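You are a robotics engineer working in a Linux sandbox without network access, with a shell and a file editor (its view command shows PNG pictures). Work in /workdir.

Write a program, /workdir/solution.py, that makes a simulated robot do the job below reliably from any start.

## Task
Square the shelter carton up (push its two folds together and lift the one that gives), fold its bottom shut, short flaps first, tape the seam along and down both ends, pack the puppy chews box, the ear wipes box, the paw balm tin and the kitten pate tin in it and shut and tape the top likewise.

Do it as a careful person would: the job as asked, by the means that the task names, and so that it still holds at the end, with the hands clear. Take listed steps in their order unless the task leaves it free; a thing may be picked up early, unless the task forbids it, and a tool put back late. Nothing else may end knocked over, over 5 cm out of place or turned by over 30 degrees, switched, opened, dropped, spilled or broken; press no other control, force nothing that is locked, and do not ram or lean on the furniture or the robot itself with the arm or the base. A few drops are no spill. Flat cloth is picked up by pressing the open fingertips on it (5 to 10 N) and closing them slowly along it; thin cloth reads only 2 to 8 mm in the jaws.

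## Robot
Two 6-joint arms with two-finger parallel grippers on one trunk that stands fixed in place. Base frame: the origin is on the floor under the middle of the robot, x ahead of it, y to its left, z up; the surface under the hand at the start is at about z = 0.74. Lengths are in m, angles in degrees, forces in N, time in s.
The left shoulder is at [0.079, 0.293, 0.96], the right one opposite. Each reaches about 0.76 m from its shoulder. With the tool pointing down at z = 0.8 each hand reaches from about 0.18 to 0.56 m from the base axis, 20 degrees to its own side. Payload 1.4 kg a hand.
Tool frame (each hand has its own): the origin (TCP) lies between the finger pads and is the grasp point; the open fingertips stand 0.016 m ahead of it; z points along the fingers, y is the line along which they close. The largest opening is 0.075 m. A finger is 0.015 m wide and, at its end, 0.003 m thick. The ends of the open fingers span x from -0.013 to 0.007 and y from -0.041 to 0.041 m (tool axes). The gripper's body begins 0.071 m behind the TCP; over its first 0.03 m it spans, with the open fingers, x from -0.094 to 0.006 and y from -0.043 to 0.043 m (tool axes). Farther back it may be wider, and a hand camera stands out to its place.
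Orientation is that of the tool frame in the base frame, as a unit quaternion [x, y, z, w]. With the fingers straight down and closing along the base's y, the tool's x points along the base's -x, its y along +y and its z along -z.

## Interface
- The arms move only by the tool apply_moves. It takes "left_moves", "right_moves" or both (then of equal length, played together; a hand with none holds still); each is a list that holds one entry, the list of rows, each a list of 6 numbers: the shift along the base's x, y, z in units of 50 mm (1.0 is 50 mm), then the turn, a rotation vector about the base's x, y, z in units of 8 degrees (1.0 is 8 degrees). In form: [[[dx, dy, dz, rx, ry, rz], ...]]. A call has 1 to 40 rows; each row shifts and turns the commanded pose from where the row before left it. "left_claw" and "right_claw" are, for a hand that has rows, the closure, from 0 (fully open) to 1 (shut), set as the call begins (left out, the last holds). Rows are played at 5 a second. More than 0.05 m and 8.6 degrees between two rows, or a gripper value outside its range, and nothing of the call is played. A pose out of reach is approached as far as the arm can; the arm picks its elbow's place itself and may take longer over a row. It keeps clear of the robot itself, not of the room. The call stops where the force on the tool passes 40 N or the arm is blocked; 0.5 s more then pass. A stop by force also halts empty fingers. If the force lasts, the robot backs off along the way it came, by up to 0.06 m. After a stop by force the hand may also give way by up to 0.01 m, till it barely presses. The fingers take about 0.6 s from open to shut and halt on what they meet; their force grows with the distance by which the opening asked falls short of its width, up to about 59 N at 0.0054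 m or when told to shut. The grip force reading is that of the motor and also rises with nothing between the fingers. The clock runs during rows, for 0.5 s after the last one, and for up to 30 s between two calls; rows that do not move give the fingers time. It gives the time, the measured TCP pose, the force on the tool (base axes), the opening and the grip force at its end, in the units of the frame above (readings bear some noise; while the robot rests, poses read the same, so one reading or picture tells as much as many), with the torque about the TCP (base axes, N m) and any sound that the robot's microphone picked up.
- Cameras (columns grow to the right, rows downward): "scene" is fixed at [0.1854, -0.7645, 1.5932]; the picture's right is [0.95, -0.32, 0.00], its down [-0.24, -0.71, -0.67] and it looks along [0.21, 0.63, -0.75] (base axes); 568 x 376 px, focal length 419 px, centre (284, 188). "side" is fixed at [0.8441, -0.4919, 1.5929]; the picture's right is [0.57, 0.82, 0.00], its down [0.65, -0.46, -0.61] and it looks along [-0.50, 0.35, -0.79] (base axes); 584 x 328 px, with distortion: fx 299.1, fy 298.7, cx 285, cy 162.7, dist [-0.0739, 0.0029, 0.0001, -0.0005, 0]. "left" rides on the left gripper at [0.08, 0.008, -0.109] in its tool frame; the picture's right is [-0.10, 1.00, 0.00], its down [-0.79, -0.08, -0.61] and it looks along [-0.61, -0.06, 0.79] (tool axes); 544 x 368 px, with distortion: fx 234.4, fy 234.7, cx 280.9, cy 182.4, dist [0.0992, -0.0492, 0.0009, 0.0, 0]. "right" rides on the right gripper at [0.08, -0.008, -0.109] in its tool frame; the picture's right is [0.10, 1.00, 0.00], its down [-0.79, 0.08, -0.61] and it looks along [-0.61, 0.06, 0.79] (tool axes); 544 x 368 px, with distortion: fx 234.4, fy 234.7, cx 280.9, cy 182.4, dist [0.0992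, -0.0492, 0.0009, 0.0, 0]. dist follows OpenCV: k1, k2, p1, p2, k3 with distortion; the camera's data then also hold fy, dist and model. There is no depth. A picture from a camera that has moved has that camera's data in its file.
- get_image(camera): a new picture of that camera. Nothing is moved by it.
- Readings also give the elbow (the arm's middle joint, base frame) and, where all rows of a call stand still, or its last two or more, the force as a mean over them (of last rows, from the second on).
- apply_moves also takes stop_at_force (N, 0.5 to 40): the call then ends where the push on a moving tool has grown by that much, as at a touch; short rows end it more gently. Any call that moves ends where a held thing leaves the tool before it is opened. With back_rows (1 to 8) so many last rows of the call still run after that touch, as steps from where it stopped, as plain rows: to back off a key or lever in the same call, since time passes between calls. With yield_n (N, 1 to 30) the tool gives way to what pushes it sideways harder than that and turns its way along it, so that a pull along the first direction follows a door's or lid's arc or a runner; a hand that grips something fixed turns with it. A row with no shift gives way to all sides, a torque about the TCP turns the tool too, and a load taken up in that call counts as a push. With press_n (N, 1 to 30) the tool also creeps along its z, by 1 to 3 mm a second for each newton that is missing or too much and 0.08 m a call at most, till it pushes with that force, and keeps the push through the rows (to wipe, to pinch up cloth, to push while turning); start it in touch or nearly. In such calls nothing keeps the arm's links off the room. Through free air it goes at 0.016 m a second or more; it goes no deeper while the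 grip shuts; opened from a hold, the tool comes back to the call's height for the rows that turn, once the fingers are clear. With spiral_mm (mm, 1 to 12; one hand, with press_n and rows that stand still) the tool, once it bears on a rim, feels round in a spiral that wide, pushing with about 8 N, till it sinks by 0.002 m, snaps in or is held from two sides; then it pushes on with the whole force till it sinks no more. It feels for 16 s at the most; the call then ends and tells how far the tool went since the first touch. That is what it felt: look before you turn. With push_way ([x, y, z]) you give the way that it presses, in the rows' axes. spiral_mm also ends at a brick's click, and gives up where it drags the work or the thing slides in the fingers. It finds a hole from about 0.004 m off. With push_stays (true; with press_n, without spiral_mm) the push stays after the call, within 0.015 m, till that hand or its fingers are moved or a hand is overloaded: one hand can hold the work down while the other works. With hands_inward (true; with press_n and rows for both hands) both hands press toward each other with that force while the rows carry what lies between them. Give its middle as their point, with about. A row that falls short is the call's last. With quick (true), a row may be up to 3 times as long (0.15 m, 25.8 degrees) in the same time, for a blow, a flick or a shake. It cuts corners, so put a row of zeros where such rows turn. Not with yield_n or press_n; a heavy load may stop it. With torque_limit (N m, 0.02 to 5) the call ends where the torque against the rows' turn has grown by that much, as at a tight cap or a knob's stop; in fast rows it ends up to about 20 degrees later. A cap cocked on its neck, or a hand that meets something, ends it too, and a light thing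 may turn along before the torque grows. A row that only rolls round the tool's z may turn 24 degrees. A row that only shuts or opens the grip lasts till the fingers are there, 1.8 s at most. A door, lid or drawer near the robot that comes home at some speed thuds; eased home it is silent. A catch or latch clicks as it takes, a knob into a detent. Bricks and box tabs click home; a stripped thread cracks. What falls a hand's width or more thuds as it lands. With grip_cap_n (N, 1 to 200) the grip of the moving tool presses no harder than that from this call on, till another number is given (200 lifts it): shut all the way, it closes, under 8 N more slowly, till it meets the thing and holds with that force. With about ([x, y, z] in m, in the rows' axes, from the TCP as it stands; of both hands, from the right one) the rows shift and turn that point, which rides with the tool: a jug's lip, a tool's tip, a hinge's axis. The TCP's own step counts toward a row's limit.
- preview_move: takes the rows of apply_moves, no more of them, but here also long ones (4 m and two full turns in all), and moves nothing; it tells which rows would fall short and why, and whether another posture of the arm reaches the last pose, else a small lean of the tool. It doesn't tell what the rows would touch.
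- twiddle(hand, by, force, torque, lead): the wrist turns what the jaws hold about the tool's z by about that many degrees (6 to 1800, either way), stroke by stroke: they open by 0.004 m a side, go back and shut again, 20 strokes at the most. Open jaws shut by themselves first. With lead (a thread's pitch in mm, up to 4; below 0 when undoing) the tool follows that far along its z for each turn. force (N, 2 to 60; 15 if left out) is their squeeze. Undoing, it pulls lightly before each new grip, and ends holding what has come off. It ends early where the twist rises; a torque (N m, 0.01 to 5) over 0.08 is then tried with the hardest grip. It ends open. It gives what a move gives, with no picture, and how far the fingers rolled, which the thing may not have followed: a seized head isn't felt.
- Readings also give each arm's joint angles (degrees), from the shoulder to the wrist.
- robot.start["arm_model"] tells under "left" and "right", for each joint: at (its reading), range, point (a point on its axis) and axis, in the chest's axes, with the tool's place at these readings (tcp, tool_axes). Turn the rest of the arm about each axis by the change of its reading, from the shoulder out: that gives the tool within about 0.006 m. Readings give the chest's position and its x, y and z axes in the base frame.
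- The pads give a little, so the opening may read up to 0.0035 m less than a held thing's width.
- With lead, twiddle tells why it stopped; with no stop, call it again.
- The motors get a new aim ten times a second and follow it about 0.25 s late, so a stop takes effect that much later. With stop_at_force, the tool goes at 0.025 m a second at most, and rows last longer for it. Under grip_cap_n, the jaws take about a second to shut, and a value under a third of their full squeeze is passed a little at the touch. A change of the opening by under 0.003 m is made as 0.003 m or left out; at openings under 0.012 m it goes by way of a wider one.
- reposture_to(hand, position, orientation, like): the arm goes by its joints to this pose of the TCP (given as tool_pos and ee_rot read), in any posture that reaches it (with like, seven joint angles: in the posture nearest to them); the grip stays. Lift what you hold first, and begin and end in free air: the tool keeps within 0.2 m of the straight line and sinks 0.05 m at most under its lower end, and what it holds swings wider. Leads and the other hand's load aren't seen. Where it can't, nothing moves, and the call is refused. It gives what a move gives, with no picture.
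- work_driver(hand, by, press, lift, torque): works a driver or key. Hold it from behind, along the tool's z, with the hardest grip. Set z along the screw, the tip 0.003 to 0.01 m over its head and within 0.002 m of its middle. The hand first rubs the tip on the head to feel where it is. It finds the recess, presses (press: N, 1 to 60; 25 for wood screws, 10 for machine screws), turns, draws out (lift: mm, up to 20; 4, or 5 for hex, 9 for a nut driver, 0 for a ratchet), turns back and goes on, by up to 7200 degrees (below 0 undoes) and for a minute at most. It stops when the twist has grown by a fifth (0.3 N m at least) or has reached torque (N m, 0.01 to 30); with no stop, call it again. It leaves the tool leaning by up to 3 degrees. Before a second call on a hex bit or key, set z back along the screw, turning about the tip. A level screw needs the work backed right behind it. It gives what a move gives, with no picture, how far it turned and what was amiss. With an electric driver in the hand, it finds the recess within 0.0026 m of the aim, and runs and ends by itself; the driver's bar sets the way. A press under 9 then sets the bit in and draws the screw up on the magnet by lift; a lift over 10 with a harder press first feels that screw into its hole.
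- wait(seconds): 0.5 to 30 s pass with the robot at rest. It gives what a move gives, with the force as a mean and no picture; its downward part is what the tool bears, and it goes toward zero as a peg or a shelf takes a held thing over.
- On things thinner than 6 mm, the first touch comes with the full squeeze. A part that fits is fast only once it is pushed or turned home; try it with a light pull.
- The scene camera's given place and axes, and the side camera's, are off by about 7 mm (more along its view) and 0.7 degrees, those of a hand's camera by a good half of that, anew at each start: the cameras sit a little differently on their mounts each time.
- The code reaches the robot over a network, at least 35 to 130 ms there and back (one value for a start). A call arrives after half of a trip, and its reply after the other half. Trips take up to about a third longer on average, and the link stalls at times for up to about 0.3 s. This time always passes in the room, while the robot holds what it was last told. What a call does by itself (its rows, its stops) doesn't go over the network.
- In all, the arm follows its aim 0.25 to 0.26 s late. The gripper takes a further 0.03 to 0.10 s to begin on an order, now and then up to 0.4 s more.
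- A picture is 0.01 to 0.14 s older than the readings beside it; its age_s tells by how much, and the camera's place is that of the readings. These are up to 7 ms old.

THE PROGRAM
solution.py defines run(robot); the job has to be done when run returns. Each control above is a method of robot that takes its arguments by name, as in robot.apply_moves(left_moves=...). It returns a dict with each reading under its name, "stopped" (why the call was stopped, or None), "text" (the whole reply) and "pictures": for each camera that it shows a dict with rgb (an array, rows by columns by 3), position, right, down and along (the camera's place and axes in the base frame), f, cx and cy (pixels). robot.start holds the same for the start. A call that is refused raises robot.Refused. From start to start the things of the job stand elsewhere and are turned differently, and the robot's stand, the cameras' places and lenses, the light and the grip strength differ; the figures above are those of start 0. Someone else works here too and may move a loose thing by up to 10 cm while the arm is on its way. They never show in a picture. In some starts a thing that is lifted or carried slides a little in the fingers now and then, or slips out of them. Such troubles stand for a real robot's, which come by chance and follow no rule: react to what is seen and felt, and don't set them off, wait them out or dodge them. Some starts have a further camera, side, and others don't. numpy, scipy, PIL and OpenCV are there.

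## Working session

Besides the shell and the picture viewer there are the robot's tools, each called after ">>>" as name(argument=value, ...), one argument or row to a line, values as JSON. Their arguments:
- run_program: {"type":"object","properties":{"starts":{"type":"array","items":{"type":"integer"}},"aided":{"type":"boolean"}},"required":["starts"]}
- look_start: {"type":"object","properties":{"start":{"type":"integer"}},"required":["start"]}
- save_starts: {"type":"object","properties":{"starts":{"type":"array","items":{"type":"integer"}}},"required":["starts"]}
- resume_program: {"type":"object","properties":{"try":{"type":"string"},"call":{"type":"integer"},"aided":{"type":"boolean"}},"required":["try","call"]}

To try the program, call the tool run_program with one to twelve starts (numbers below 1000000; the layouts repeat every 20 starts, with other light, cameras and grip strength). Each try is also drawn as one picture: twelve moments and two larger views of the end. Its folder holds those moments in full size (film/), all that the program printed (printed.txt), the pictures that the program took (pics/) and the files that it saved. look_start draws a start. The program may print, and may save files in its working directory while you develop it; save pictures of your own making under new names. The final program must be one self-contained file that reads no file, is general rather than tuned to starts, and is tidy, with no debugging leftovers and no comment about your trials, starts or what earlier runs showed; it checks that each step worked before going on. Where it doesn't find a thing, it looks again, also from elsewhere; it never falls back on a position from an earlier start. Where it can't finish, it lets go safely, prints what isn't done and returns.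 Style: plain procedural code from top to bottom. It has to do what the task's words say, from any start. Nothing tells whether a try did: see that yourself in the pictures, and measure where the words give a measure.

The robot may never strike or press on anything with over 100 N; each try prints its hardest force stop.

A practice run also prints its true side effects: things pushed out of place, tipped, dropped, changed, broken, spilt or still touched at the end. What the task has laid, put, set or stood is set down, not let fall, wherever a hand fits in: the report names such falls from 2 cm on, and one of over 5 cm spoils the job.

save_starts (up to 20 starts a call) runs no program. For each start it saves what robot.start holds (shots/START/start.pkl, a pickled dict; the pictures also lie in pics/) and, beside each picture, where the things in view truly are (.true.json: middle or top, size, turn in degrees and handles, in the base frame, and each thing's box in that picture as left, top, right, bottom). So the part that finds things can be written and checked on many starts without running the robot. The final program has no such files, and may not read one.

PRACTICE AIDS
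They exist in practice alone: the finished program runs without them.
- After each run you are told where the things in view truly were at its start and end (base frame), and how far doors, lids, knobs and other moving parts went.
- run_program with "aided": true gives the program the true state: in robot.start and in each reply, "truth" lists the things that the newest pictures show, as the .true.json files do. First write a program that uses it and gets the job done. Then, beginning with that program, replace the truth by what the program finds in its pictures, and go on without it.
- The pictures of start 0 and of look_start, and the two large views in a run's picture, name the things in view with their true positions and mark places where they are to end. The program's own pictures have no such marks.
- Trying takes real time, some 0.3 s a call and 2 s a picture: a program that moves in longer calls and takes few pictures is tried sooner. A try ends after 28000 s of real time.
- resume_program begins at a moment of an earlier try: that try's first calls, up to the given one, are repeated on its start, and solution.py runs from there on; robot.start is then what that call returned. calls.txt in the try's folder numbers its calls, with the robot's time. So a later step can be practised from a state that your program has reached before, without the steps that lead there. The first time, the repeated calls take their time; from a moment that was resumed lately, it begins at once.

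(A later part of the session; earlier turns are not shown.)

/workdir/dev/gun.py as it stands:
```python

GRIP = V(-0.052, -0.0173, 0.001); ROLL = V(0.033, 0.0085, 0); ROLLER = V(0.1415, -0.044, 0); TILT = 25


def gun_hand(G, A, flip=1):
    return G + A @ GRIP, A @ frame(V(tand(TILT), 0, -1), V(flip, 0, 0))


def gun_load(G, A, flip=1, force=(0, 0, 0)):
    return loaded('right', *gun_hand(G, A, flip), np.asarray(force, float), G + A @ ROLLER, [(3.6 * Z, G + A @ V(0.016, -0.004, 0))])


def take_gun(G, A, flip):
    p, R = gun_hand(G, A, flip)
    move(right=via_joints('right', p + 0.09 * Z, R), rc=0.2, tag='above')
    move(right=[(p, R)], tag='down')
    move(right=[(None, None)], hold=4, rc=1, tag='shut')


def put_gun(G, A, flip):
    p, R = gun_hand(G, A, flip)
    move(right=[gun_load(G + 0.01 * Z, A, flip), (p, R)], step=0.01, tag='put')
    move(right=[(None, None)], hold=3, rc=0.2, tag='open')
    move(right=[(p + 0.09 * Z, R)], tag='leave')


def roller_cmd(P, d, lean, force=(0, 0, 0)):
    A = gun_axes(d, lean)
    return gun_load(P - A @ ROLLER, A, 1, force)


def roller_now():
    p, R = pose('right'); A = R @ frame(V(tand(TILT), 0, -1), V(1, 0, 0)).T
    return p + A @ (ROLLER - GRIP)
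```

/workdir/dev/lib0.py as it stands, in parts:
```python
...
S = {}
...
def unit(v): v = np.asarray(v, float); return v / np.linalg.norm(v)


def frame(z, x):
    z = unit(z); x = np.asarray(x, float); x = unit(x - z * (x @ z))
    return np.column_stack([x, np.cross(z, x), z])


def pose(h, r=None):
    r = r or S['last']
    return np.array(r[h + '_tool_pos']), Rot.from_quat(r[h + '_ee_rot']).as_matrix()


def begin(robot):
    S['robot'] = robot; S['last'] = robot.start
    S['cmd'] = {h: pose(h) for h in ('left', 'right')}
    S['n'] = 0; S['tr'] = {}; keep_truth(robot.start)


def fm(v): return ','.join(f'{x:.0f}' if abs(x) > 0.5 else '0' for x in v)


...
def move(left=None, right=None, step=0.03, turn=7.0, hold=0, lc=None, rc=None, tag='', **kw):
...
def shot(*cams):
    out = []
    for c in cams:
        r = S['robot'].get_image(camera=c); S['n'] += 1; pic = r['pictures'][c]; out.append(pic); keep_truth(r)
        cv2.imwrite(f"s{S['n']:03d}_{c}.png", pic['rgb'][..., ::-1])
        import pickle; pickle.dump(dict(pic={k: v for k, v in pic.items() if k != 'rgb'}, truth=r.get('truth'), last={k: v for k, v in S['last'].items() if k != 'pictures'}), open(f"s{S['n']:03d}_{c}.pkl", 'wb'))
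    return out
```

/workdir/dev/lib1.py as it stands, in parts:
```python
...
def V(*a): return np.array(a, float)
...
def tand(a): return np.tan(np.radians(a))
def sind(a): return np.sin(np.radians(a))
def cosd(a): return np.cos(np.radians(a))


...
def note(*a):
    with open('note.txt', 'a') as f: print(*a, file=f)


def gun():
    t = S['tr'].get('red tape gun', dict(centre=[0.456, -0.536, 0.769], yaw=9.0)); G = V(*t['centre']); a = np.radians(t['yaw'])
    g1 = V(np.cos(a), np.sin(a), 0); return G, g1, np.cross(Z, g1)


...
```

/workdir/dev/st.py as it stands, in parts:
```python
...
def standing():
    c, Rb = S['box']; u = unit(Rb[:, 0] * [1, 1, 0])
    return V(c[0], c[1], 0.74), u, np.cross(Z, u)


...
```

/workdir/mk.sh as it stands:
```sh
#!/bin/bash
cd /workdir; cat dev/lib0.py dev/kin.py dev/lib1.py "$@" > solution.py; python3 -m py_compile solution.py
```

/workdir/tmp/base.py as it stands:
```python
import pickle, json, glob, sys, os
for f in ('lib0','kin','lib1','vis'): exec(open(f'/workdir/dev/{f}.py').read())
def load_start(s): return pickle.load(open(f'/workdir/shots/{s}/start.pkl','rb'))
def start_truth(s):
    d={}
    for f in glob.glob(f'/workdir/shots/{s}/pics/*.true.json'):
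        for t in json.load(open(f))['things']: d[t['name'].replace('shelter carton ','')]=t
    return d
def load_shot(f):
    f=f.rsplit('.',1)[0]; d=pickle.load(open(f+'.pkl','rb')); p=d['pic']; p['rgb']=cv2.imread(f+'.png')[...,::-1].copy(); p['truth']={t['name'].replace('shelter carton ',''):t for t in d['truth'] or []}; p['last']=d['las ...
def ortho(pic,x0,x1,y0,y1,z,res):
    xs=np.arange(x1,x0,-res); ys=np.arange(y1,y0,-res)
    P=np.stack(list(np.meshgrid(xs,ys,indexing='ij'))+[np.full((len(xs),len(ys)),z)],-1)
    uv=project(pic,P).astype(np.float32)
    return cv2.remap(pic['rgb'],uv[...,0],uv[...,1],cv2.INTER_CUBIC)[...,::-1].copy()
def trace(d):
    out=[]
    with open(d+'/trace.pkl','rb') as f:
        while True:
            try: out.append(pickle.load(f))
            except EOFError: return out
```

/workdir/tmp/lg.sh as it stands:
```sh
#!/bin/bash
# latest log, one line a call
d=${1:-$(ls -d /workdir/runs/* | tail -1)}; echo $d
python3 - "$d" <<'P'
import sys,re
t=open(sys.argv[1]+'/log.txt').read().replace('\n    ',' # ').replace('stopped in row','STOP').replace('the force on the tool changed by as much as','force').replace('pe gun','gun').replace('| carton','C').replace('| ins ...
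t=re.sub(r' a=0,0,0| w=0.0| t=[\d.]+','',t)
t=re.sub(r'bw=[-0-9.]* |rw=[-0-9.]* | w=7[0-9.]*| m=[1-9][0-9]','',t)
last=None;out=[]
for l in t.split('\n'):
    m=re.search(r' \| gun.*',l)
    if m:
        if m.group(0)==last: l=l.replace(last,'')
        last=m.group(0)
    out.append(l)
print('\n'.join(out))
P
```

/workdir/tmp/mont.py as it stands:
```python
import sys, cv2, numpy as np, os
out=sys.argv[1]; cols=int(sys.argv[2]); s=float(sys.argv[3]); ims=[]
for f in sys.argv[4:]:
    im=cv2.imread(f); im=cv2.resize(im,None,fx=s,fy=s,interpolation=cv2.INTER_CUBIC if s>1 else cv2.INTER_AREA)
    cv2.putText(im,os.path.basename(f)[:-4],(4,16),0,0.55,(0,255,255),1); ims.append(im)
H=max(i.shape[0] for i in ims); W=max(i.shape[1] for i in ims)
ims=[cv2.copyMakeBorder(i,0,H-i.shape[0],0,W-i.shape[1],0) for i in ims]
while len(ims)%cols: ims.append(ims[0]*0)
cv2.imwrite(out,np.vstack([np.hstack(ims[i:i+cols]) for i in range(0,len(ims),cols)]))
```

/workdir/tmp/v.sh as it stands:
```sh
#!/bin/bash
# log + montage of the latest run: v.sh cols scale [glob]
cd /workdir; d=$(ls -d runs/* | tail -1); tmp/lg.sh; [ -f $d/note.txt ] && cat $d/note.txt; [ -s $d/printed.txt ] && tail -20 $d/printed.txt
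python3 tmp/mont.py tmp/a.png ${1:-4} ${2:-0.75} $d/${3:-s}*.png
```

```bash
cd /workdir && tmp/v.sh 4 0.7 | cut -c1-250 | grep -v '^[0-9]'
```

```text
/workdir/runs/043_start13
[2] hover  | l 354,-58,1016 e=-1,0,0 F=2,-2,0 # bb=44 fb=44 lb=87 rb=87 th=89.3 C 358,-152,866 y-88 p-90 r-0
[4] press  | l 352,-55,961 e=2,-6,6 a=-2,-1,0 F=1,0,3 # bb=56 fb=56 lb=88 rb=88 th=89.5 C 357,-152,866 y-88 p-90 r-0
[5] press  | l 353,-54,948 e=6,-13,12 a=-4,-2,0 F=2,0,8 w=55.7 # bb=72 bt=2 fb=74 lb=89 rb=89 th=89.5 C 358,-152,866 y-89 p-90 r-0
[6] press  | l 353,-53,933 e=8,-15,13 a=-4,-2,-1 F=-1,0,10 w=37.4 # bb=88 bt=2 fb=90 lb=90 rb=90 th=89.6 C 358,-151,866 y-88 p-90 r-0
[7] press  | l 351,-53,932 e=7,-15,16 a=-4,-2,-1 F=-2,2,14 w=30.7 # bb=89 bt=2 fb=90 lb=90 rb=90 th=89.5 C 359,-151,866 y-89 p-90 r-0
[9] above  | r 407,-563,861 e=0,-1,1 F=0,0,1 w=60.2 # bb=89 bt=2 fb=90 lb=90 rb=90 th=89.5 C 359,-151,866 y-89 p-90 r-0 | gun 456,-536,769 y9 0
[10] down  | r 409,-561,772 e=1,0,2 F=1,1,0 w=60.2 # bb=89 bt=2 fb=90 lb=90 rb=90 th=89.5 C 359,-151,866 y-89 p-90 r-0
[11] shut  | r 409,-561,771 e=2,0,1 F=0,-1,0 w=21.8 # bb=89 bt=2 fb=90 lb=90 rb=90 th=89.6 C 358,-151,866 y-89 p-90 r-0 | gun 456,-536,769 y10 0
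[12] swing  | r 450,-606,782 e=-4,-5,-3 a=-2,2,0 F=-1,2,-3 w=21.8 # bb=89 bt=2 fb=90 lb=90 rb=90 th=89.6 C 358,-151,866 y-89 p-90 r-0 | gun 472,-555,777 y50 2
[13] put  | r 450,-605,772 e=0,-1,2 F=1,-2,8 w=21.8 # bb=89 bt=2 fb=90 lb=90 rb=90 th=89.6 C 359,-151,866 y-89 p-90 r-0 | gun 471,-555,769 y50 1
[14] open  | r 450,-605,774 e=-1,-2,4 F=0,0,0 w=59.8 # bb=89 bt=2 fb=90 lb=90 rb=90 th=89.6 C 359,-151,866 y-89 p-90 r-0 | gun 472,-556,769 y50 0
[15] leave  | r 450,-604,858 e=-1,-1,-2 F=-1,2,-1 w=59.8 # bb=89 bt=2 fb=90 lb=90 rb=90 th=89.6 C 359,-151,866 y-89 p-90 r-0
[16] above  | r 451,-606,858 e=0,-2,-2 F=2,-3,-1 w=59.8 # bb=89 bt=2 fb=90 lb=90 rb=90 th=89.6 C 359,-151,866 y-89 p-90 r-0
[17] down  | r 452,-606,770 e=1,-2,0 F=-1,2,0 w=59.8 # bb=89 bt=2 fb=90 lb=90 rb=90 th=89.6 C 359,-151,866 y-89 p-90 r-0
[18] shut  | r 452,-606,770 e=1,-3,0 F=0,2,0 w=21.8 # bb=89 bt=2 fb=90 lb=90 rb=90 th=89.6 C 359,-151,866 y-89 p-90 r-0 | gun 470,-554,769 y50 1
[19] lift  | r 450,-606,847 e=-4,-7,-11 a=-2,2,0 F=0,0,-5 w=21.8 # bb=89 bt=2 fb=90 lb=90 rb=90 th=89.6 C 359,-151,866 y-89 p-90 r-0 | gun 468,-555,843 y51 2
[21] ready  | r 362,-404,1048 e=-7,-1,-13 a=2,3,-1 F=1,0,-4 w=21.8 # bb=89 bt=2 fb=90 lb=90 rb=90 th=89.6 C 359,-151,866 y-89 p-90 r-0 | gun 358,-415,996 y83 91

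['shelter carton', 'puppy chews box', 'shelter carton inside', 'ear wipes box', 'paw balm tin', 'kitten pate tin', 'shelter carton left bottom flap', 'shelter carton left wall', 'red tape gun', 'shelter carton front bottom flap', 'shelter carton back
```

View /workdir/tmp/a.png

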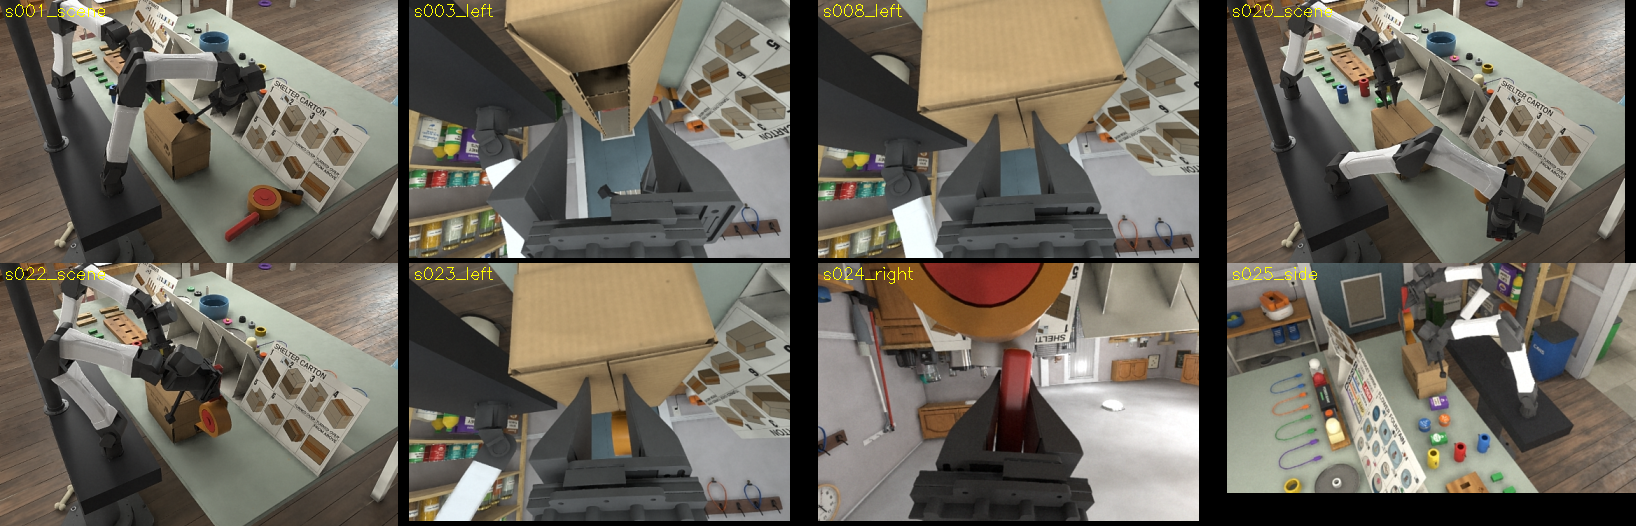

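```bash
cd /workdir
cat > dev/e22.py <<'E'

def run(robot):
    begin(robot)
    shot('scene', 'side')
    c, u, v = standing(); top = 0.1805; r = 0.012; e = 0.1135
    def at(s, f):
        """s: way along the seam from the first edge; negative down the first wall"""
        if s < 0: return c + (e + r) * u + (top + s) * Z, -f * u
        if s < 0.02: a = s / 0.02 * 90; n = cosd(a) * u + sind(a) * Z; return c + e * u + top * Z + r * n, -f * n
        return c + (e - s + 0.02) * u + (top + r) * Z, -f * Z
    def go(*seq, **kw):
        way = []
        for s, f, lean in seq:
            P, F = at(s, f); way.append(roller_cmd(P, -u, lean, F))
        move(right=way, step=0.006, tag=f's={s}', **kw); note(s, fm(1000 * (roller_now() - P)))
    go((-0.055, 0, -10), (-0.055, 4, -10), hold=3); shot('scene')
    go((-0.025, 4, -10), (-0.001, 4, -5)); shot('scene')
    go((0.007, 4, 0), (0.014, 4, 0), (0.02, 5, 0), (0.06, 5, 5)); shot('scene')
    go((0.12, 5, 5)); shot('scene', 'left', 'side')
E
./mk.sh dev/st.py dev/gun.py dev/e22.py && python3 tmp/dry.py runs/043_start13 21 | cut -c1-150; tail -1 runs/043_start13/calls.txt
```

```text
dry end; min margin 40.0
102 212.3 s get_image
```

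>>> resume_program(
  try="043_start13",
  call=102,
  aided=true,
)

```text
start 13: the program ran to its end; ended at 228 s after 12 calls; force stops 0; side effects: shelter carton back bottom is still touched; shelter carton front bottom is still touched; shelter gun is still touched; picture: runs/044_start13/film.png
truly, at the start (base frame, m): shelter carton middle [0.405, -0.136, 0.742], turned -86.0 degrees; puppy chews box middle [0.353, 0.031, 0.757], turned -100.0 degrees; shelter carton inside top [0.361, -0.139, 0.818], turned -86.0 degrees; ear wipes box middle [0.434, 0.219, 0.753], turned -98.0 degrees; paw balm tin middle [0.369, 0.136, 0.755], turned 14.0 degrees; kitten pate tin middle [0.464, 0.13, 0.757], turned -68.0 degrees; shelter carton left bottom flap middle [0.318, -0.107, 0.748], turned to 0.0 degrees (shut 90.0, open 0.0); shelter carton front bottom flap middle [0.317, -0.142, 0.742], turned to 0.0 degrees (shut 90.0, open 0.0); shelter carton left wall middle [0.403, -0.101, 0.748], turned to 2.0 degrees (shut 90.0, open 0.0); keeper cap middle [0.291, 0.468, 0.749], turned -93.0 degrees; treat tube middle [0.278, 0.326, 0.781], turned -83.0 degrees; shelter carton back bottom flap middle [0.327, -0.292, 0.751], turned to 0.0 degrees (shut 90.0, open 0.0); shelter carton left top flap middle [0.487, -0.095, 0.748], turned to 0.0 degrees (shut 90.0, open 0.0); shelter carton front top flap middle [0.494, -0.13, 0.742], turned to 0.0 degrees (shut 90.0, open 0.0); treat tube middle [0.388, 0.329, 0.781], turned -80.0 degrees; shelter carton back wall middle [0.415, -0.286, 0.751], turned to 178.0 degrees (shut 90.0, open 0.0)
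truly, at the end (base frame, m): shelter carton middle [0.282, -0.153, 0.866], turned -89.0 degrees; puppy chews box middle [0.353, 0.031, 0.757], turned -100.0 degrees; shelter carton inside top [0.358, -0.151, 0.911], turned -89.0 degrees; ear wipes box middle [0.434, 0.219, 0.753], turned -98.0 degrees; paw balm tin middle [0.369, 0.136, 0.755], turned 14.0 degrees; kitten pate tin middle [0.464, 0.13, 0.757], turned -68.0 degrees; shelter carton left bottom flap middle [0.357, -0.078, 0.913], turned to 90.0 degrees (shut 90.0, open 0.0); shelter carton left wall middle [0.356, -0.039, 0.866], turned to 89.6 degrees (shut 90.0, open 0.0); red tape gun middle [0.354, -0.201, 1.08], turned -80.0 degrees; shelter carton front bottom flap middle [0.32, -0.152, 0.917], turned to 90.3 degrees (shut 90.0, open 0.0); shelter carton back bottom flap middle [0.397, -0.151, 0.918], turned to 89.3 degrees (shut 90.0, open 0.0); shelter carton back wall middle [0.435, -0.15, 0.866], turned to 90.4 degrees (shut 90.0, open 0.0); shelter carton left top flap middle [0.356, -0.039, 0.782], turned to -0.0 degrees (shut 90.0, open 0.0); shelter carton right bottom flap middle [0.36, -0.225, 0.913], turned to 90.0 degrees (shut 90.0, open 0.0); shelter carton front top flap middle [0.282, -0.153, 0.778], turned to 0.0 degrees (shut 90.0, open 0.0); shelter carton back top flap middle [0.434, -0.15, 0.778], turned to 2.1 degrees (shut 90.0, open 0.0)
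truly, parts that move: shelter carton left bottom flap turns from 90 (shut) to 0 (open) degrees: 0 at the start, 0 to 90 on the way, 90 at the end; shelter carton front bottom flap turns from 90 (shut) to 0 (open) degrees: 0 at the start, 0 to 90.3 on the way, 90.3 at the end; shelter carton left wall turns from 90 (shut) to 0 (open) degrees: 2 at the start, 2 to 89.6 on the way, 89.6 at the end; shelter carton back bottom flap turns from 90 (shut) to 0 (open) degrees: 0 at the start, 0 to 89.4 on the way, 89.3 at the end; shelter carton left top flap turns from 90 (shut) to 0 (open) degrees: 0 at the start, 0 to 0 on the way, -0 at the end; shelter carton front top flap turns from 90 (shut) to 0 (open) degrees: 0 at the start, -0.6 to 0.3 on the way, 0 at the end; shelter carton back wall turns from 90 (shut) to 0 (open) degrees: 178 at the start, 90.4 to 178 on the way, 90.4 at the end; shelter carton right bottom flap turns from 90 (shut) to 0 (open) degrees: 87 at the start, 87 to 90 on the way, 90 at the end
```

```bash
cd /workdir && sed -i 's/^python3 tmp\/mont.py.*/[ "$1" != "-" ] \&\& python3 tmp\/mont.py tmp\/a.png ${1:-4} ${2:-0.75} $d\/${3:-s}*.png/' tmp/v.sh; tmp/v.sh 3 0.9 s00[4-9] | cut -c1-250; d=$(ls -d runs/* | tail -1); python3 tmp/mont.py tmp/a.png 3 0.9 $d/s00[4-9]*.png $d/s01*.png
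```

```text
/workdir/runs/044_start13
[3] s=-0.055  | r 366,-334,1060 e=3,-14,0 a=-6,-1,-2 F=1,-3,-4 w=21.8 # bb=89 bt=2 fb=90 lb=90 rb=90 th=89.6 C 359,-151,866 y-89 p-90 r-0 | gun 365,-347,1009 y66 94
[5] s=-0.001  | r 364,-306,1117 e=0,-2,-3 a=-1,1,0 F=0,0,-5 w=21.8 # !! heard: rip # bb=89 bt=2 fb=90 lb=90 rb=90 th=89.6 C 359,-151,866 y-89 p-90 r-0 | gun 363,-318,1065 y68 94
[7] s=0.06  | r 358,-236,1125 e=2,0,2 a=-2,0,2 F=0,-2,-3 w=21.8 # bb=89 bt=2 fb=90 lb=90 rb=90 th=89.6 C 359,-151,866 y-89 p-90 r-0 | gun 355,-261,1079 y-82 91
[9] s=0.12  | r 357,-176,1125 e=2,0,2 a=-2,0,2 F=1,0,-2 w=21.8 # bb=89 bt=2 fb=90 lb=90 rb=90 th=89.6 C 359,-151,866 y-89 p-90 r-0 | gun 354,-201,1080 y-80 91

-0.055 10,2,8
-0.001 5,28,10
0.06 -6,-12,-3
0.12 -4,-14,-3
```

View /workdir/tmp/a.png

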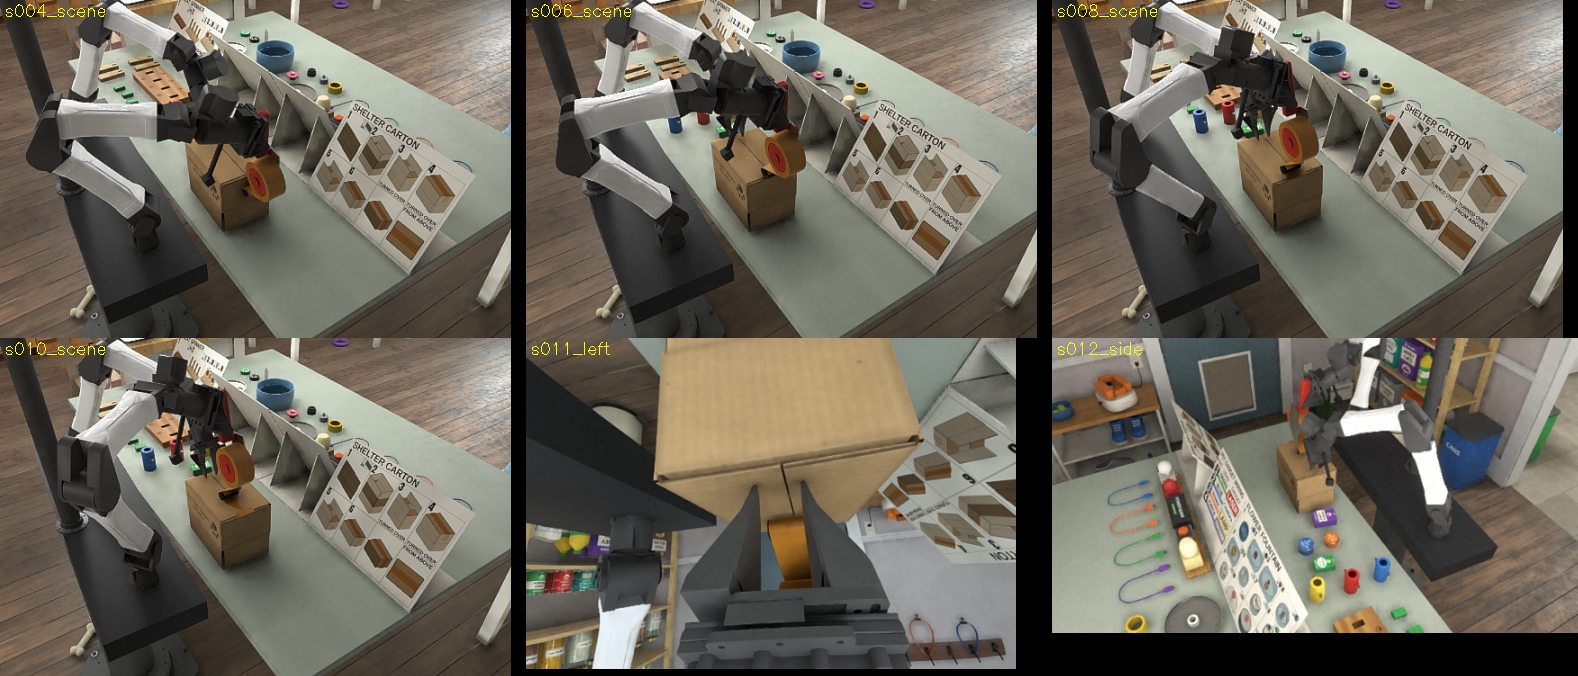

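```bash
cd /workdir && python3 - <<'E'
import cv2,numpy as np
d='runs/044_start13/'
ims=[cv2.resize(cv2.imread(d+f)[130:270,190:330],None,fx=2.8,fy=2.8,interpolation=cv2.INTER_CUBIC) for f in ('s004_scene.png','s006_scene.png','s008_scene.png','s010_scene.png')]
cv2.imwrite('tmp/a.png',np.hstack(ims))
E
python3 - <<'E'
exec(open('/workdir/tmp/base.py').read())
for e in trace('/workdir/runs/044_start13'):
    g=[t for t in e['r']['truth'] if 'gun' in t['name'] or 'tape' in t['name']]
    print(e['n'],[{k:v for k,v in t.items() if k!='box'} for t in g])
E
```

```text
3 [{'name': 'red tape gun', 'centre': [0.365, -0.347, 1.009], 'size': [0.307, 0.125, 0.058], 'yaw': 66.0, 'tilt': 94, 'foot_top_z': [0.846, 1.171], 'handles': [[0.358, -0.344, 1.103]]}]
5 [{'name': 'red tape gun', 'centre': [0.363, -0.318, 1.065], 'size': [0.307, 0.125, 0.058], 'yaw': 68.0, 'tilt': 94, 'foot_top_z': [0.903, 1.227], 'handles': [[0.356, -0.314, 1.16]]}]
7 [{'name': 'red tape gun', 'centre': [0.355, -0.261, 1.079], 'size': [0.307, 0.125, 0.058], 'yaw': -82.0, 'tilt': 91, 'foot_top_z': [0.917, 1.241], 'handles': [[0.352, -0.229, 1.169]]}]
9 [{'name': 'red tape gun', 'centre': [0.354, -0.201, 1.08], 'size': [0.307, 0.125, 0.058], 'yaw': -80.0, 'tilt': 91, 'foot_top_z': [0.917, 1.242], 'handles': [[0.35, -0.168, 1.169]]}]
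```

View /workdir/tmp/a.png

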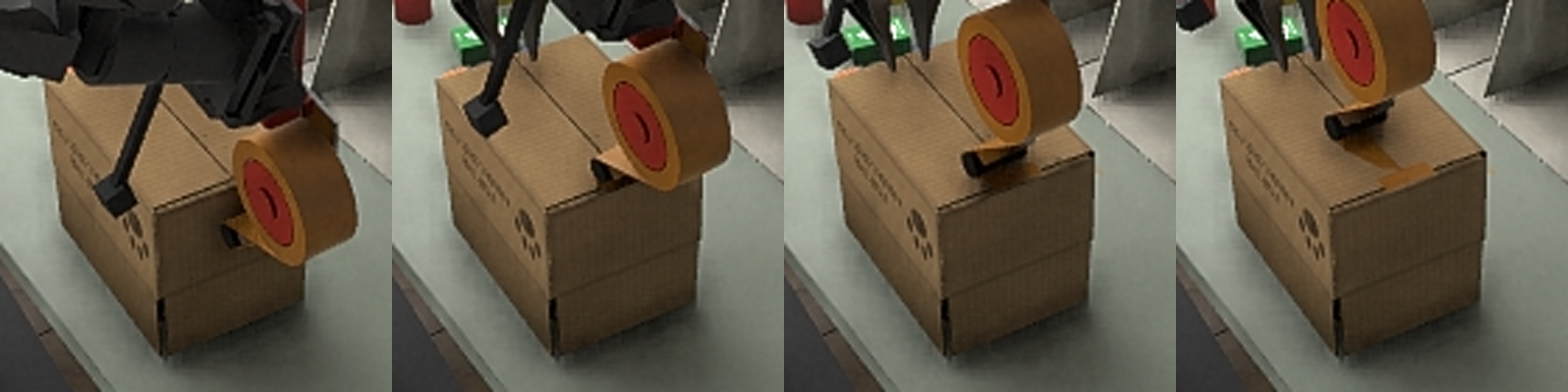

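```bash
cd /workdir && python3 - <<'E'
import cv2,numpy as np
d='runs/044_start13/'
im=cv2.imread(d+'film.png'); print(im.shape)
a=cv2.resize(cv2.imread(d+'s010_scene.png')[140:220,220:300],None,fx=7,fy=7,interpolation=cv2.INTER_LANCZOS4)
b=cv2.resize(cv2.imread(d+'s012_side.png')[80:200,240:360],(560,560),interpolation=cv2.INTER_LANCZOS4)
import glob
f=cv2.imread(sorted(glob.glob(d+'film/*'))[-1]); print(f.shape)
c=cv2.resize(f[150:240,250:340],(560,560),interpolation=cv2.INTER_LANCZOS4)
cv2.imwrite('tmp/a.png',np.hstack([a,b,c]))
E
```

```text
(1000, 1280, 3)
(400, 640, 3)
```

View /workdir/tmp/a.png

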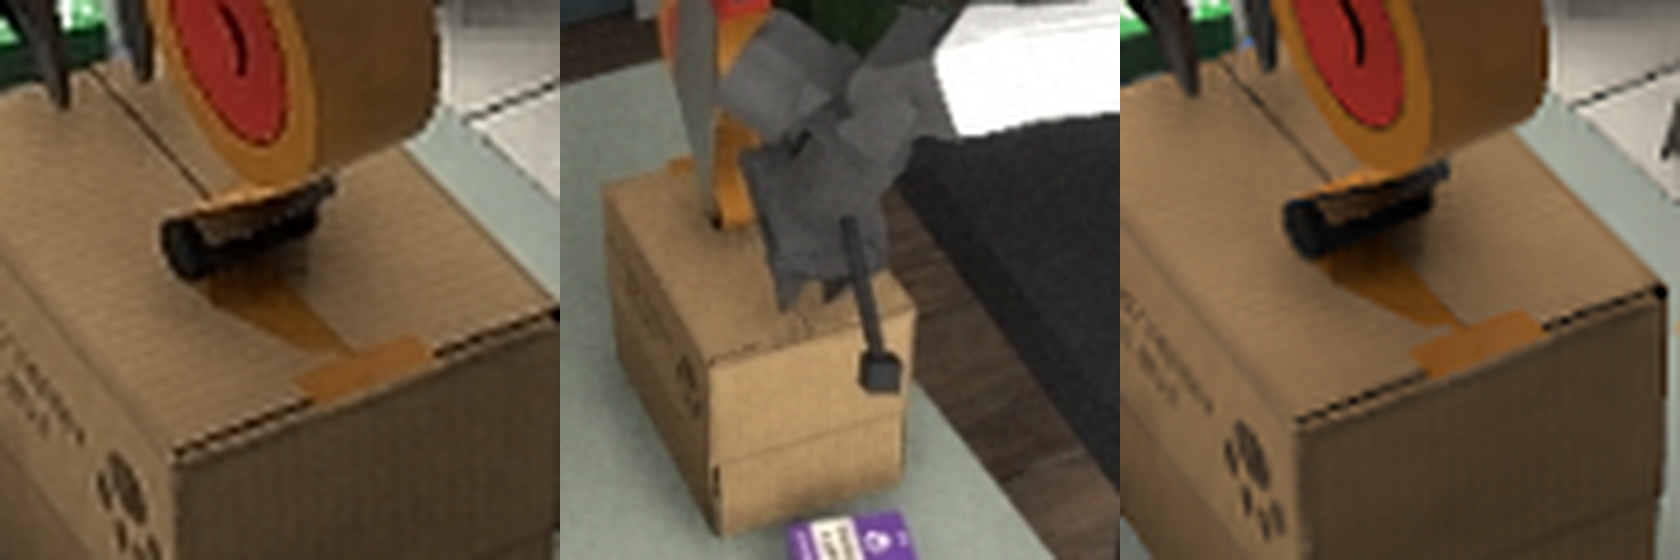

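```bash
cd /workdir
cat > dev/e22.py <<'E'

def run(robot):
    begin(robot)
    shot('scene', 'side')
    c, u, v = standing(); top = 0.1805; r = 0.012; e = 0.1135
    def at(s, f):
        """s: way along the seam from the first edge; negative down the first wall"""
        if s < 0: return c + (e + r) * u + (top + s) * Z, -f * u
        if s < 0.02: a = s / 0.02 * 90; n = cosd(a) * u + sind(a) * Z; return c + e * u + top * Z + r * n, -f * n
        return c + (e - s + 0.02) * u + (top + r) * Z, -f * Z
    def go(*seq, **kw):
        way = []
        for s, f, lean in seq:
            P, F = at(s, f); way.append(roller_cmd(P - 0.006 * Z, -u, lean, F))
        move(right=way, step=0.006, tag=f's={s}', **kw); note(s, fm(1000 * (roller_now() - P)))
    go((-0.055, 0, -10), (-0.055, 8, -10), hold=3)
    go((-0.04, 8, -10)); go((-0.025, 8, -10)); go((-0.01, 8, -10)); shot('scene')
    go((-0.001, 7, -10), (0.007, 7, -10), (0.014, 8, -5), (0.02, 9, 0)); go((0.05, 9, 0)); shot('scene')
    go((0.08, 9, 0)); shot('scene'); go((0.12, 9, 0)); shot('scene')
E
./mk.sh dev/st.py dev/gun.py dev/e22.py && python3 tmp/dry.py runs/043_start13 21 | cut -c1-150
cat > tmp/crop.py <<'E'
import sys,cv2,numpy as np,glob
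d=sorted(glob.glob('/workdir/runs/*'))[-1]; x0,y0,x1,y1,k=map(float,sys.argv[1:6]); fs=[f for g in sys.argv[6:] for f in sorted(glob.glob(d+'/'+g+'*.png'))]
cv2.imwrite('/workdir/tmp/a.png',np.hstack([cv2.resize(cv2.imread(f)[int(y0):int(y1),int(x0):int(x1)],None,fx=k,fy=k,interpolation=cv2.INTER_LANCZOS4) for f in fs]))
E
```

```text
dry end; min margin 38.0
```

>>> resume_program(
  try="043_start13",
  call=102,
  aided=true,
)

```text
start 13: the program ran to its end; ended at 230 s after 14 calls; force stops 0; side effects: shelter carton back bottom is still touched; shelter carton front bottom is still touched; shelter gun is still touched; picture: runs/045_start13/film.png
truly, at the start (base frame, m): shelter carton middle [0.405, -0.136, 0.742], turned -86.0 degrees; puppy chews box middle [0.353, 0.031, 0.757], turned -100.0 degrees; shelter carton inside top [0.361, -0.139, 0.818], turned -86.0 degrees; ear wipes box middle [0.434, 0.219, 0.753], turned -98.0 degrees; paw balm tin middle [0.369, 0.136, 0.755], turned 14.0 degrees; kitten pate tin middle [0.464, 0.13, 0.757], turned -68.0 degrees; shelter carton left bottom flap middle [0.318, -0.107, 0.748], turned to 0.0 degrees (shut 90.0, open 0.0); shelter carton front bottom flap middle [0.317, -0.142, 0.742], turned to 0.0 degrees (shut 90.0, open 0.0); shelter carton left wall middle [0.403, -0.101, 0.748], turned to 2.0 degrees (shut 90.0, open 0.0); keeper cap middle [0.291, 0.468, 0.749], turned -93.0 degrees; treat tube middle [0.278, 0.326, 0.781], turned -83.0 degrees; shelter carton back bottom flap middle [0.327, -0.292, 0.751], turned to 0.0 degrees (shut 90.0, open 0.0); shelter carton left top flap middle [0.487, -0.095, 0.748], turned to 0.0 degrees (shut 90.0, open 0.0); shelter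 carton front top flap middle [0.494, -0.13, 0.742], turned to 0.0 degrees (shut 90.0, open 0.0); treat tube middle [0.388, 0.329, 0.781], turned -80.0 degrees; shelter carton back wall middle [0.415, -0.286, 0.751], turned to 178.0 degrees (shut 90.0, open 0.0)
truly, at the end (base frame, m): shelter carton middle [0.281, -0.151, 0.868], turned -89.0 degrees; puppy chews box middle [0.353, 0.031, 0.757], turned -100.0 degrees; shelter carton inside top [0.358, -0.149, 0.912], turned -89.0 degrees; ear wipes box middle [0.434, 0.219, 0.753], turned -98.0 degrees; paw balm tin middle [0.369, 0.136, 0.755], turned 14.0 degrees; kitten pate tin middle [0.464, 0.13, 0.757], turned -68.0 degrees; shelter carton left bottom flap middle [0.356, -0.076, 0.914], turned to 90.0 degrees (shut 90.0, open 0.0); shelter carton left wall middle [0.355, -0.038, 0.866], turned to 89.6 degrees (shut 90.0, open 0.0); red tape gun middle [0.333, -0.271, 1.061], turned -101.0 degrees; shelter carton front bottom flap middle [0.319, -0.15, 0.918], turned to 90.3 degrees (shut 90.0, open 0.0); shelter carton back bottom flap middle [0.397, -0.149, 0.918], turned to 89.6 degrees (shut 90.0, open 0.0); shelter carton back wall middle [0.435, -0.148, 0.868], turned to 90.3 degrees (shut 90.0, open 0.0); shelter carton left top flap middle [0.355, -0.039, 0.781], turned to -0.0 degrees (shut 90.0, open 0.0); shelter carton right bottom flap middle [0.36, -0.223, 0.915], turned to 90.0 degrees (shut 90.0, open 0.0); shelter carton front top flap middle [0.282, -0.152, 0.779], turned to 0.5 degrees (shut 90.0, open 0.0); shelter carton back top flap middle [0.434, -0.149, 0.779], turned to 1.6 degrees (shut 90.0, open 0.0)
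truly, parts that move: shelter carton left bottom flap turns from 90 (shut) to 0 (open) degrees: 0 at the start, 0 to 90 on the way, 90 at the end; shelter carton front bottom flap turns from 90 (shut) to 0 (open) degrees: 0 at the start, 0 to 90.3 on the way, 90.3 at the end; shelter carton left wall turns from 90 (shut) to 0 (open) degrees: 2 at the start, 2 to 89.6 on the way, 89.6 at the end; shelter carton back bottom flap turns from 90 (shut) to 0 (open) degrees: 0 at the start, 0 to 89.6 on the way, 89.6 at the end; shelter carton left top flap turns from 90 (shut) to 0 (open) degrees: 0 at the start, 0 to 0 on the way, -0 at the end; shelter carton front top flap turns from 90 (shut) to 0 (open) degrees: 0 at the start, 0 to 0.5 on the way, 0.5 at the end; shelter carton back wall turns from 90 (shut) to 0 (open) degrees: 178 at the start, 90.3 to 178 on the way, 90.3 at the end; shelter carton right bottom flap turns from 90 (shut) to 0 (open) degrees: 90 at the start, 90 to 90 on the way, 90 at the end
```

```bash
cd /workdir && tmp/v.sh - | sed 's/bb=.*th=/th=/' | cut -c1-250; python3 tmp/crop.py 200 140 320 250 3.3 s00[7-9] s01
```

```text
/workdir/runs/045_start13
[3] s=-0.055  | r 366,-332,1054 e=9,-29,3 a=-11,-3,-4 F=1,-7,-4 w=21.8 # !! heard: rip # th=89.6 C 359,-151,866 y-89 p-90 r-0 | gun 365,-347,1003 y66 94
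[4] s=-0.04  | r 365,-332,1068 e=9,-29,2 a=-11,-2,-3 F=-1,-6,-5 w=21.8 # !! heard: rip # th=89.6 C 359,-151,866 y-89 p-90 r0 | gun 363,-346,1017 y68 94
[5] s=-0.025  | r 365,-332,1082 e=9,-30,1 a=-11,-3,-4 F=-2,-6,-6 w=21.8 # th=89.6 C 359,-150,866 y-89 p-90 r0 | gun 363,-346,1030 y69 94
[6] s=-0.01  | r 365,-331,1096 e=9,-28,0 a=-11,-3,-4 F=0,-6,-5 w=21.8 # !! heard: rip # th=89.6 C 359,-150,867 y-89 p-90 r0 | gun 363,-345,1045 y68 94
[8] s=0.02  | r 360,-288,1121 e=10,6,20 a=2,-5,2 F=-1,0,2 w=21.8 # !! heard: rip # th=89.6 C 359,-151,866 y-89 p-90 r-0 | gun 357,-306,1074 y-33 92
[9] s=0.05  | r 347,-277,1100 e=-1,-11,0 a=-5,1,1 F=1,-3,-5 w=21.8 # th=89.6 C 359,-151,866 y-89 p-90 r-0 | gun 339,-304,1055 y-111 86
[11] s=0.08  | r 345,-259,1100 e=-3,-22,-1 a=-9,1,0 F=2,-5,-4 w=21.8 # th=89.6 C 359,-151,866 y-89 p-90 r-0 | gun 337,-291,1057 y-105 86
[13] s=0.12  | r 342,-234,1099 e=-7,-36,-3 a=-15,2,0 F=0,-8,-5 w=21.8 # th=89.6 C 358,-150,866 y-89 p-90 r0 | gun 333,-271,1061 y-101 85

-0.055 8,6,3
-0.04 6,7,2
-0.025 7,7,1
-0.01 7,8,1
0.02 -3,3,-5
0.05 -33,-41,-27
0.08 -35,-69,-26
0.12 -39,-105,-24
```

View /workdir/tmp/a.png

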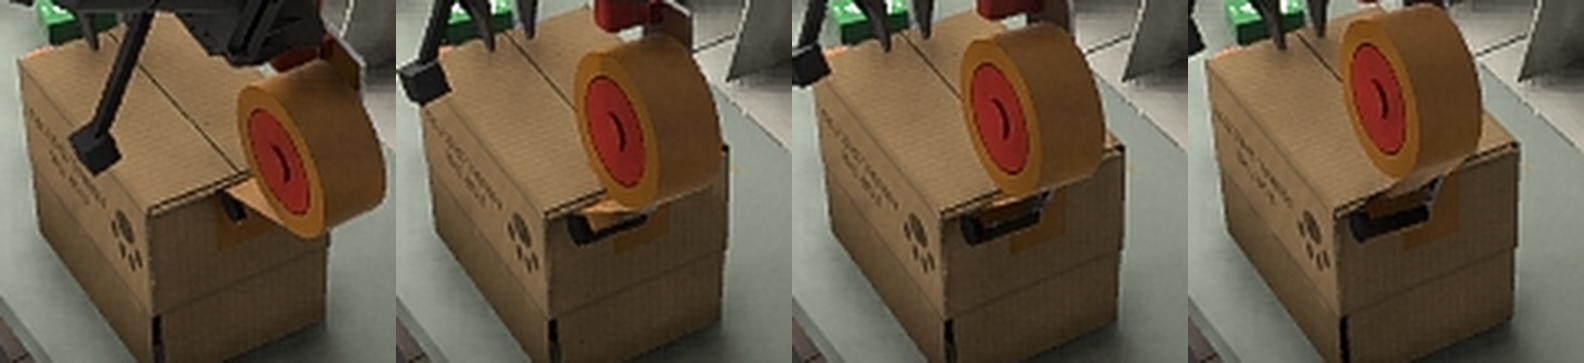

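```bash
cd /workdir
cat >> dev/gun.py <<'E'


def roller_true():
    t = S['tr']['red tape gun']; G = V(*t['centre']); hd = unit(V(*t['handles'][0]) - G)
    p, R = pose('right'); A = R @ frame(V(tand(TILT), 0, -1), V(1, 0, 0)).T
    A = Rot.align_vectors([hd], [A @ unit(V(-0.093, -0.0173, 0))])[0].as_matrix() @ A
    return G + A @ ROLLER


def rlog(tag):
    c, u, v = standing(); B = np.array([u, v, Z]); o = c + 0.1805 * Z
    note(tag, 'read', fm(1000 * B @ (roller_now() - o)), 'true', fm(1000 * B @ (roller_true() - o)), 'F', fm(B @ S['last']['right_contact_force'] + 3.6 * Z), S['last'].get('heard', ''))
E
cat > dev/e22.py <<'E'

def run(robot):
    begin(robot)
    shot('scene', 'side')
    c, u, v = standing(); top = 0.1805; r = 0.012; e = 0.1135
    def go(*seq, **kw):
        move(right=[roller_cmd(c + a * u + (top + z) * Z, -u, lean, -fu * u - fz * Z) for a, z, lean, fu, fz in seq], step=kw.pop('step', 0.006), tag=str(seq[-1]), **kw); rlog(seq[-1])
    go((e + r, -0.058, -5, 0, 0), (e + r, -0.058, -5, 7, 0), hold=2)
    go((e + r, -0.016, -5, 7, -1)); y0 = roller_now() @ u
    for z in np.arange(-0.013, 0.02, 0.003):
        go((e + r, round(z, 3), -5, 6.5, -1))
        if roller_now() @ u < y0 - 0.014: break
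    shot('scene')
    a = (roller_now() - c) @ u
    go((a, r, -3, 2.5, 8)); go((a - 0.03, r, 0, 2, 8)); shot('scene')
    go((0.02, r, 5, 2, 8)); go((-0.015, r, 5, 2, 8)); shot('scene')
    p, R = pose('left'); move(left=[(p + 0.01 * Z, R)], step=0.005, tag='ease'); move(left=[(p + 0.08 * Z - 0.16 * u, R)], tag='leave'); shot('scene', 'left')
E
./mk.sh dev/st.py dev/gun.py dev/e22.py && python3 tmp/dry.py runs/043_start13 21 | cut -c1-150
```

```text
dry end; min margin 23.0
```

>>> resume_program(
  try="043_start13",
  call=102,
  aided=true,
)

```text
start 13: the program ran to its end; ended at 234 s after 17 calls; force stops 0; side effects: shelter gun is still touched; picture: runs/046_start13/film.png
truly, at the start (base frame, m): shelter carton middle [0.405, -0.136, 0.742], turned -86.0 degrees; puppy chews box middle [0.353, 0.031, 0.757], turned -100.0 degrees; shelter carton inside top [0.361, -0.139, 0.818], turned -86.0 degrees; ear wipes box middle [0.434, 0.219, 0.753], turned -98.0 degrees; paw balm tin middle [0.369, 0.136, 0.755], turned 14.0 degrees; kitten pate tin middle [0.464, 0.13, 0.757], turned -68.0 degrees; shelter carton left bottom flap middle [0.318, -0.107, 0.748], turned to 0.0 degrees (shut 90.0, open 0.0); shelter carton front bottom flap middle [0.317, -0.142, 0.742], turned to 0.0 degrees (shut 90.0, open 0.0); shelter carton left wall middle [0.403, -0.101, 0.748], turned to 2.0 degrees (shut 90.0, open 0.0); keeper cap middle [0.291, 0.468, 0.749], turned -93.0 degrees; treat tube middle [0.278, 0.326, 0.781], turned -83.0 degrees; shelter carton back bottom flap middle [0.327, -0.292, 0.751], turned to 0.0 degrees (shut 90.0, open 0.0); shelter carton left top flap middle [0.487, -0.095, 0.748], turned to 0.0 degrees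 (shut 90.0, open 0.0); shelter carton front top flap middle [0.494, -0.13, 0.742], turned to 0.0 degrees (shut 90.0, open 0.0); treat tube middle [0.388, 0.329, 0.781], turned -80.0 degrees; shelter carton back wall middle [0.415, -0.286, 0.751], turned to 178.0 degrees (shut 90.0, open 0.0)
truly, at the end (base frame, m): shelter carton middle [0.28, -0.151, 0.866], turned -89.0 degrees; puppy chews box middle [0.353, 0.031, 0.757], turned -100.0 degrees; shelter carton inside top [0.357, -0.149, 0.911], turned -89.0 degrees; ear wipes box middle [0.434, 0.219, 0.753], turned -98.0 degrees; paw balm tin middle [0.369, 0.136, 0.755], turned 14.0 degrees; kitten pate tin middle [0.464, 0.13, 0.757], turned -68.0 degrees; red tape gun middle [0.353, -0.161, 1.078], turned -76.0 degrees; shelter carton left wall middle [0.355, -0.038, 0.866], turned to 89.6 degrees (shut 90.0, open 0.0); shelter carton left bottom flap middle [0.355, -0.076, 0.913], turned to 90.0 degrees (shut 90.0, open 0.0); shelter carton front bottom flap middle [0.319, -0.15, 0.917], turned to 90.3 degrees (shut 90.0, open 0.0); shelter carton back bottom flap middle [0.396, -0.149, 0.917], turned to 89.5 degrees (shut 90.0, open 0.0); shelter carton right bottom flap middle [0.359, -0.223, 0.913], turned to 90.0 degrees (shut 90.0, open 0.0); shelter carton left top flap middle [0.355, -0.038, 0.782], turned to -0.0 degrees (shut 90.0, open 0.0); shelter carton back wall middle [0.434, -0.149, 0.866], turned to 90.4 degrees (shut 90.0, open 0.0); shelter carton right wall middle [0.36, -0.262, 0.866], turned to 89.6 degrees (shut 90.0, open 0.0); treat tube middle [0.388, 0.329, 0.781], turned -80.0 degrees
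truly, parts that move: shelter carton left bottom flap turns from 90 (shut) to 0 (open) degrees: 0 at the start, 0 to 90 on the way, 90 at the end; shelter carton front bottom flap turns from 90 (shut) to 0 (open) degrees: 0 at the start, 0 to 90.3 on the way, 90.3 at the end; shelter carton left wall turns from 90 (shut) to 0 (open) degrees: 2 at the start, 2 to 89.6 on the way, 89.6 at the end; shelter carton back bottom flap turns from 90 (shut) to 0 (open) degrees: 0 at the start, 0 to 89.5 on the way, 89.5 at the end; shelter carton left top flap turns from 90 (shut) to 0 (open) degrees: 0 at the start, 0 to 0 on the way, -0 at the end; shelter carton front top flap turns from 90 (shut) to 0 (open) degrees: 0 at the start, 0 to 0.5 on the way, 0.5 at the end; shelter carton back wall turns from 90 (shut) to 0 (open) degrees: 178 at the start, 90.4 to 178 on the way, 90.4 at the end; shelter carton right bottom flap turns from 90 (shut) to 0 (open) degrees: 90 at the start, 90 to 90 on the way, 90 at the end
```

```bash
cd /workdir && d=$(ls -d runs/* | tail -1); echo $d; sed 's/np.float64//' $d/note.txt; tmp/lg.sh | tail -3 | cut -c1-220; python3 tmp/crop.py 200 130 320 250 3.3 's0*[0-9]_scene' ; ls $d/*.png
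```

```text
runs/046_start13
(0.1255, -0.058, -5, 7, 0) read 121,9,-50 true 133,9,-49 F 5,0,-1 rip
(0.1255, -0.016, -5, 7, -1) read 120,13,-4 true 131,12,-2 F 5,-3,0 rip
(0.1255, (-0.013), -5, 6.5, -1) read 114,17,4 true 123,15,5 F 5,0,1 rip
(0.1255, (-0.01), -5, 6.5, -1) read 85,10,10 true 93,11,11 F 0,-1,-1 
((0.08487186323360477), 0.012, -3, 2.5, 8) read 73,-11,8 true 80,-11,11 F 0,0,3 rip
((0.05487186323360477), 0.012, 0, 2, 8) read 54,-8,9 true 61,-7,11 F 1,0,2 
(0.02, 0.012, 5, 2, 8) read 15,-7,9 true 20,-7,12 F 1,-1,1 rip
(-0.015, 0.012, 5, 2, 8) read -21,-6,9 true -16,-5,12 F -1,0,2 
[14] ease  | l 349,-49,934 e=-2,5,-8 a=2,1,0 F=-2,0,4 w=30.4 # bb=90 fb=90 lb=90 rb=90 th=89.6 C 358,-150,866 y-89 p-90 r-0 | gun 353,-161,1078 y-76 91
[15] leave  | l 341,122,997 e=-6,16,-15 a=5,2,1 F=1,0,1 w=30.4 # !! heard: snap, rip # bb=90 fb=90 lb=90 rb=90 th=89.6 C 357,-150,865 y-89 p-90 r-0

runs/046_start13/film.png
runs/046_start13/s001_scene.png
runs/046_start13/s002_side.png
runs/046_start13/s007_scene.png
runs/046_start13/s010_scene.png
runs/046_start13/s013_scene.png
runs/046_start13/s016_scene.png
runs/046_start13/s017_left.png
```

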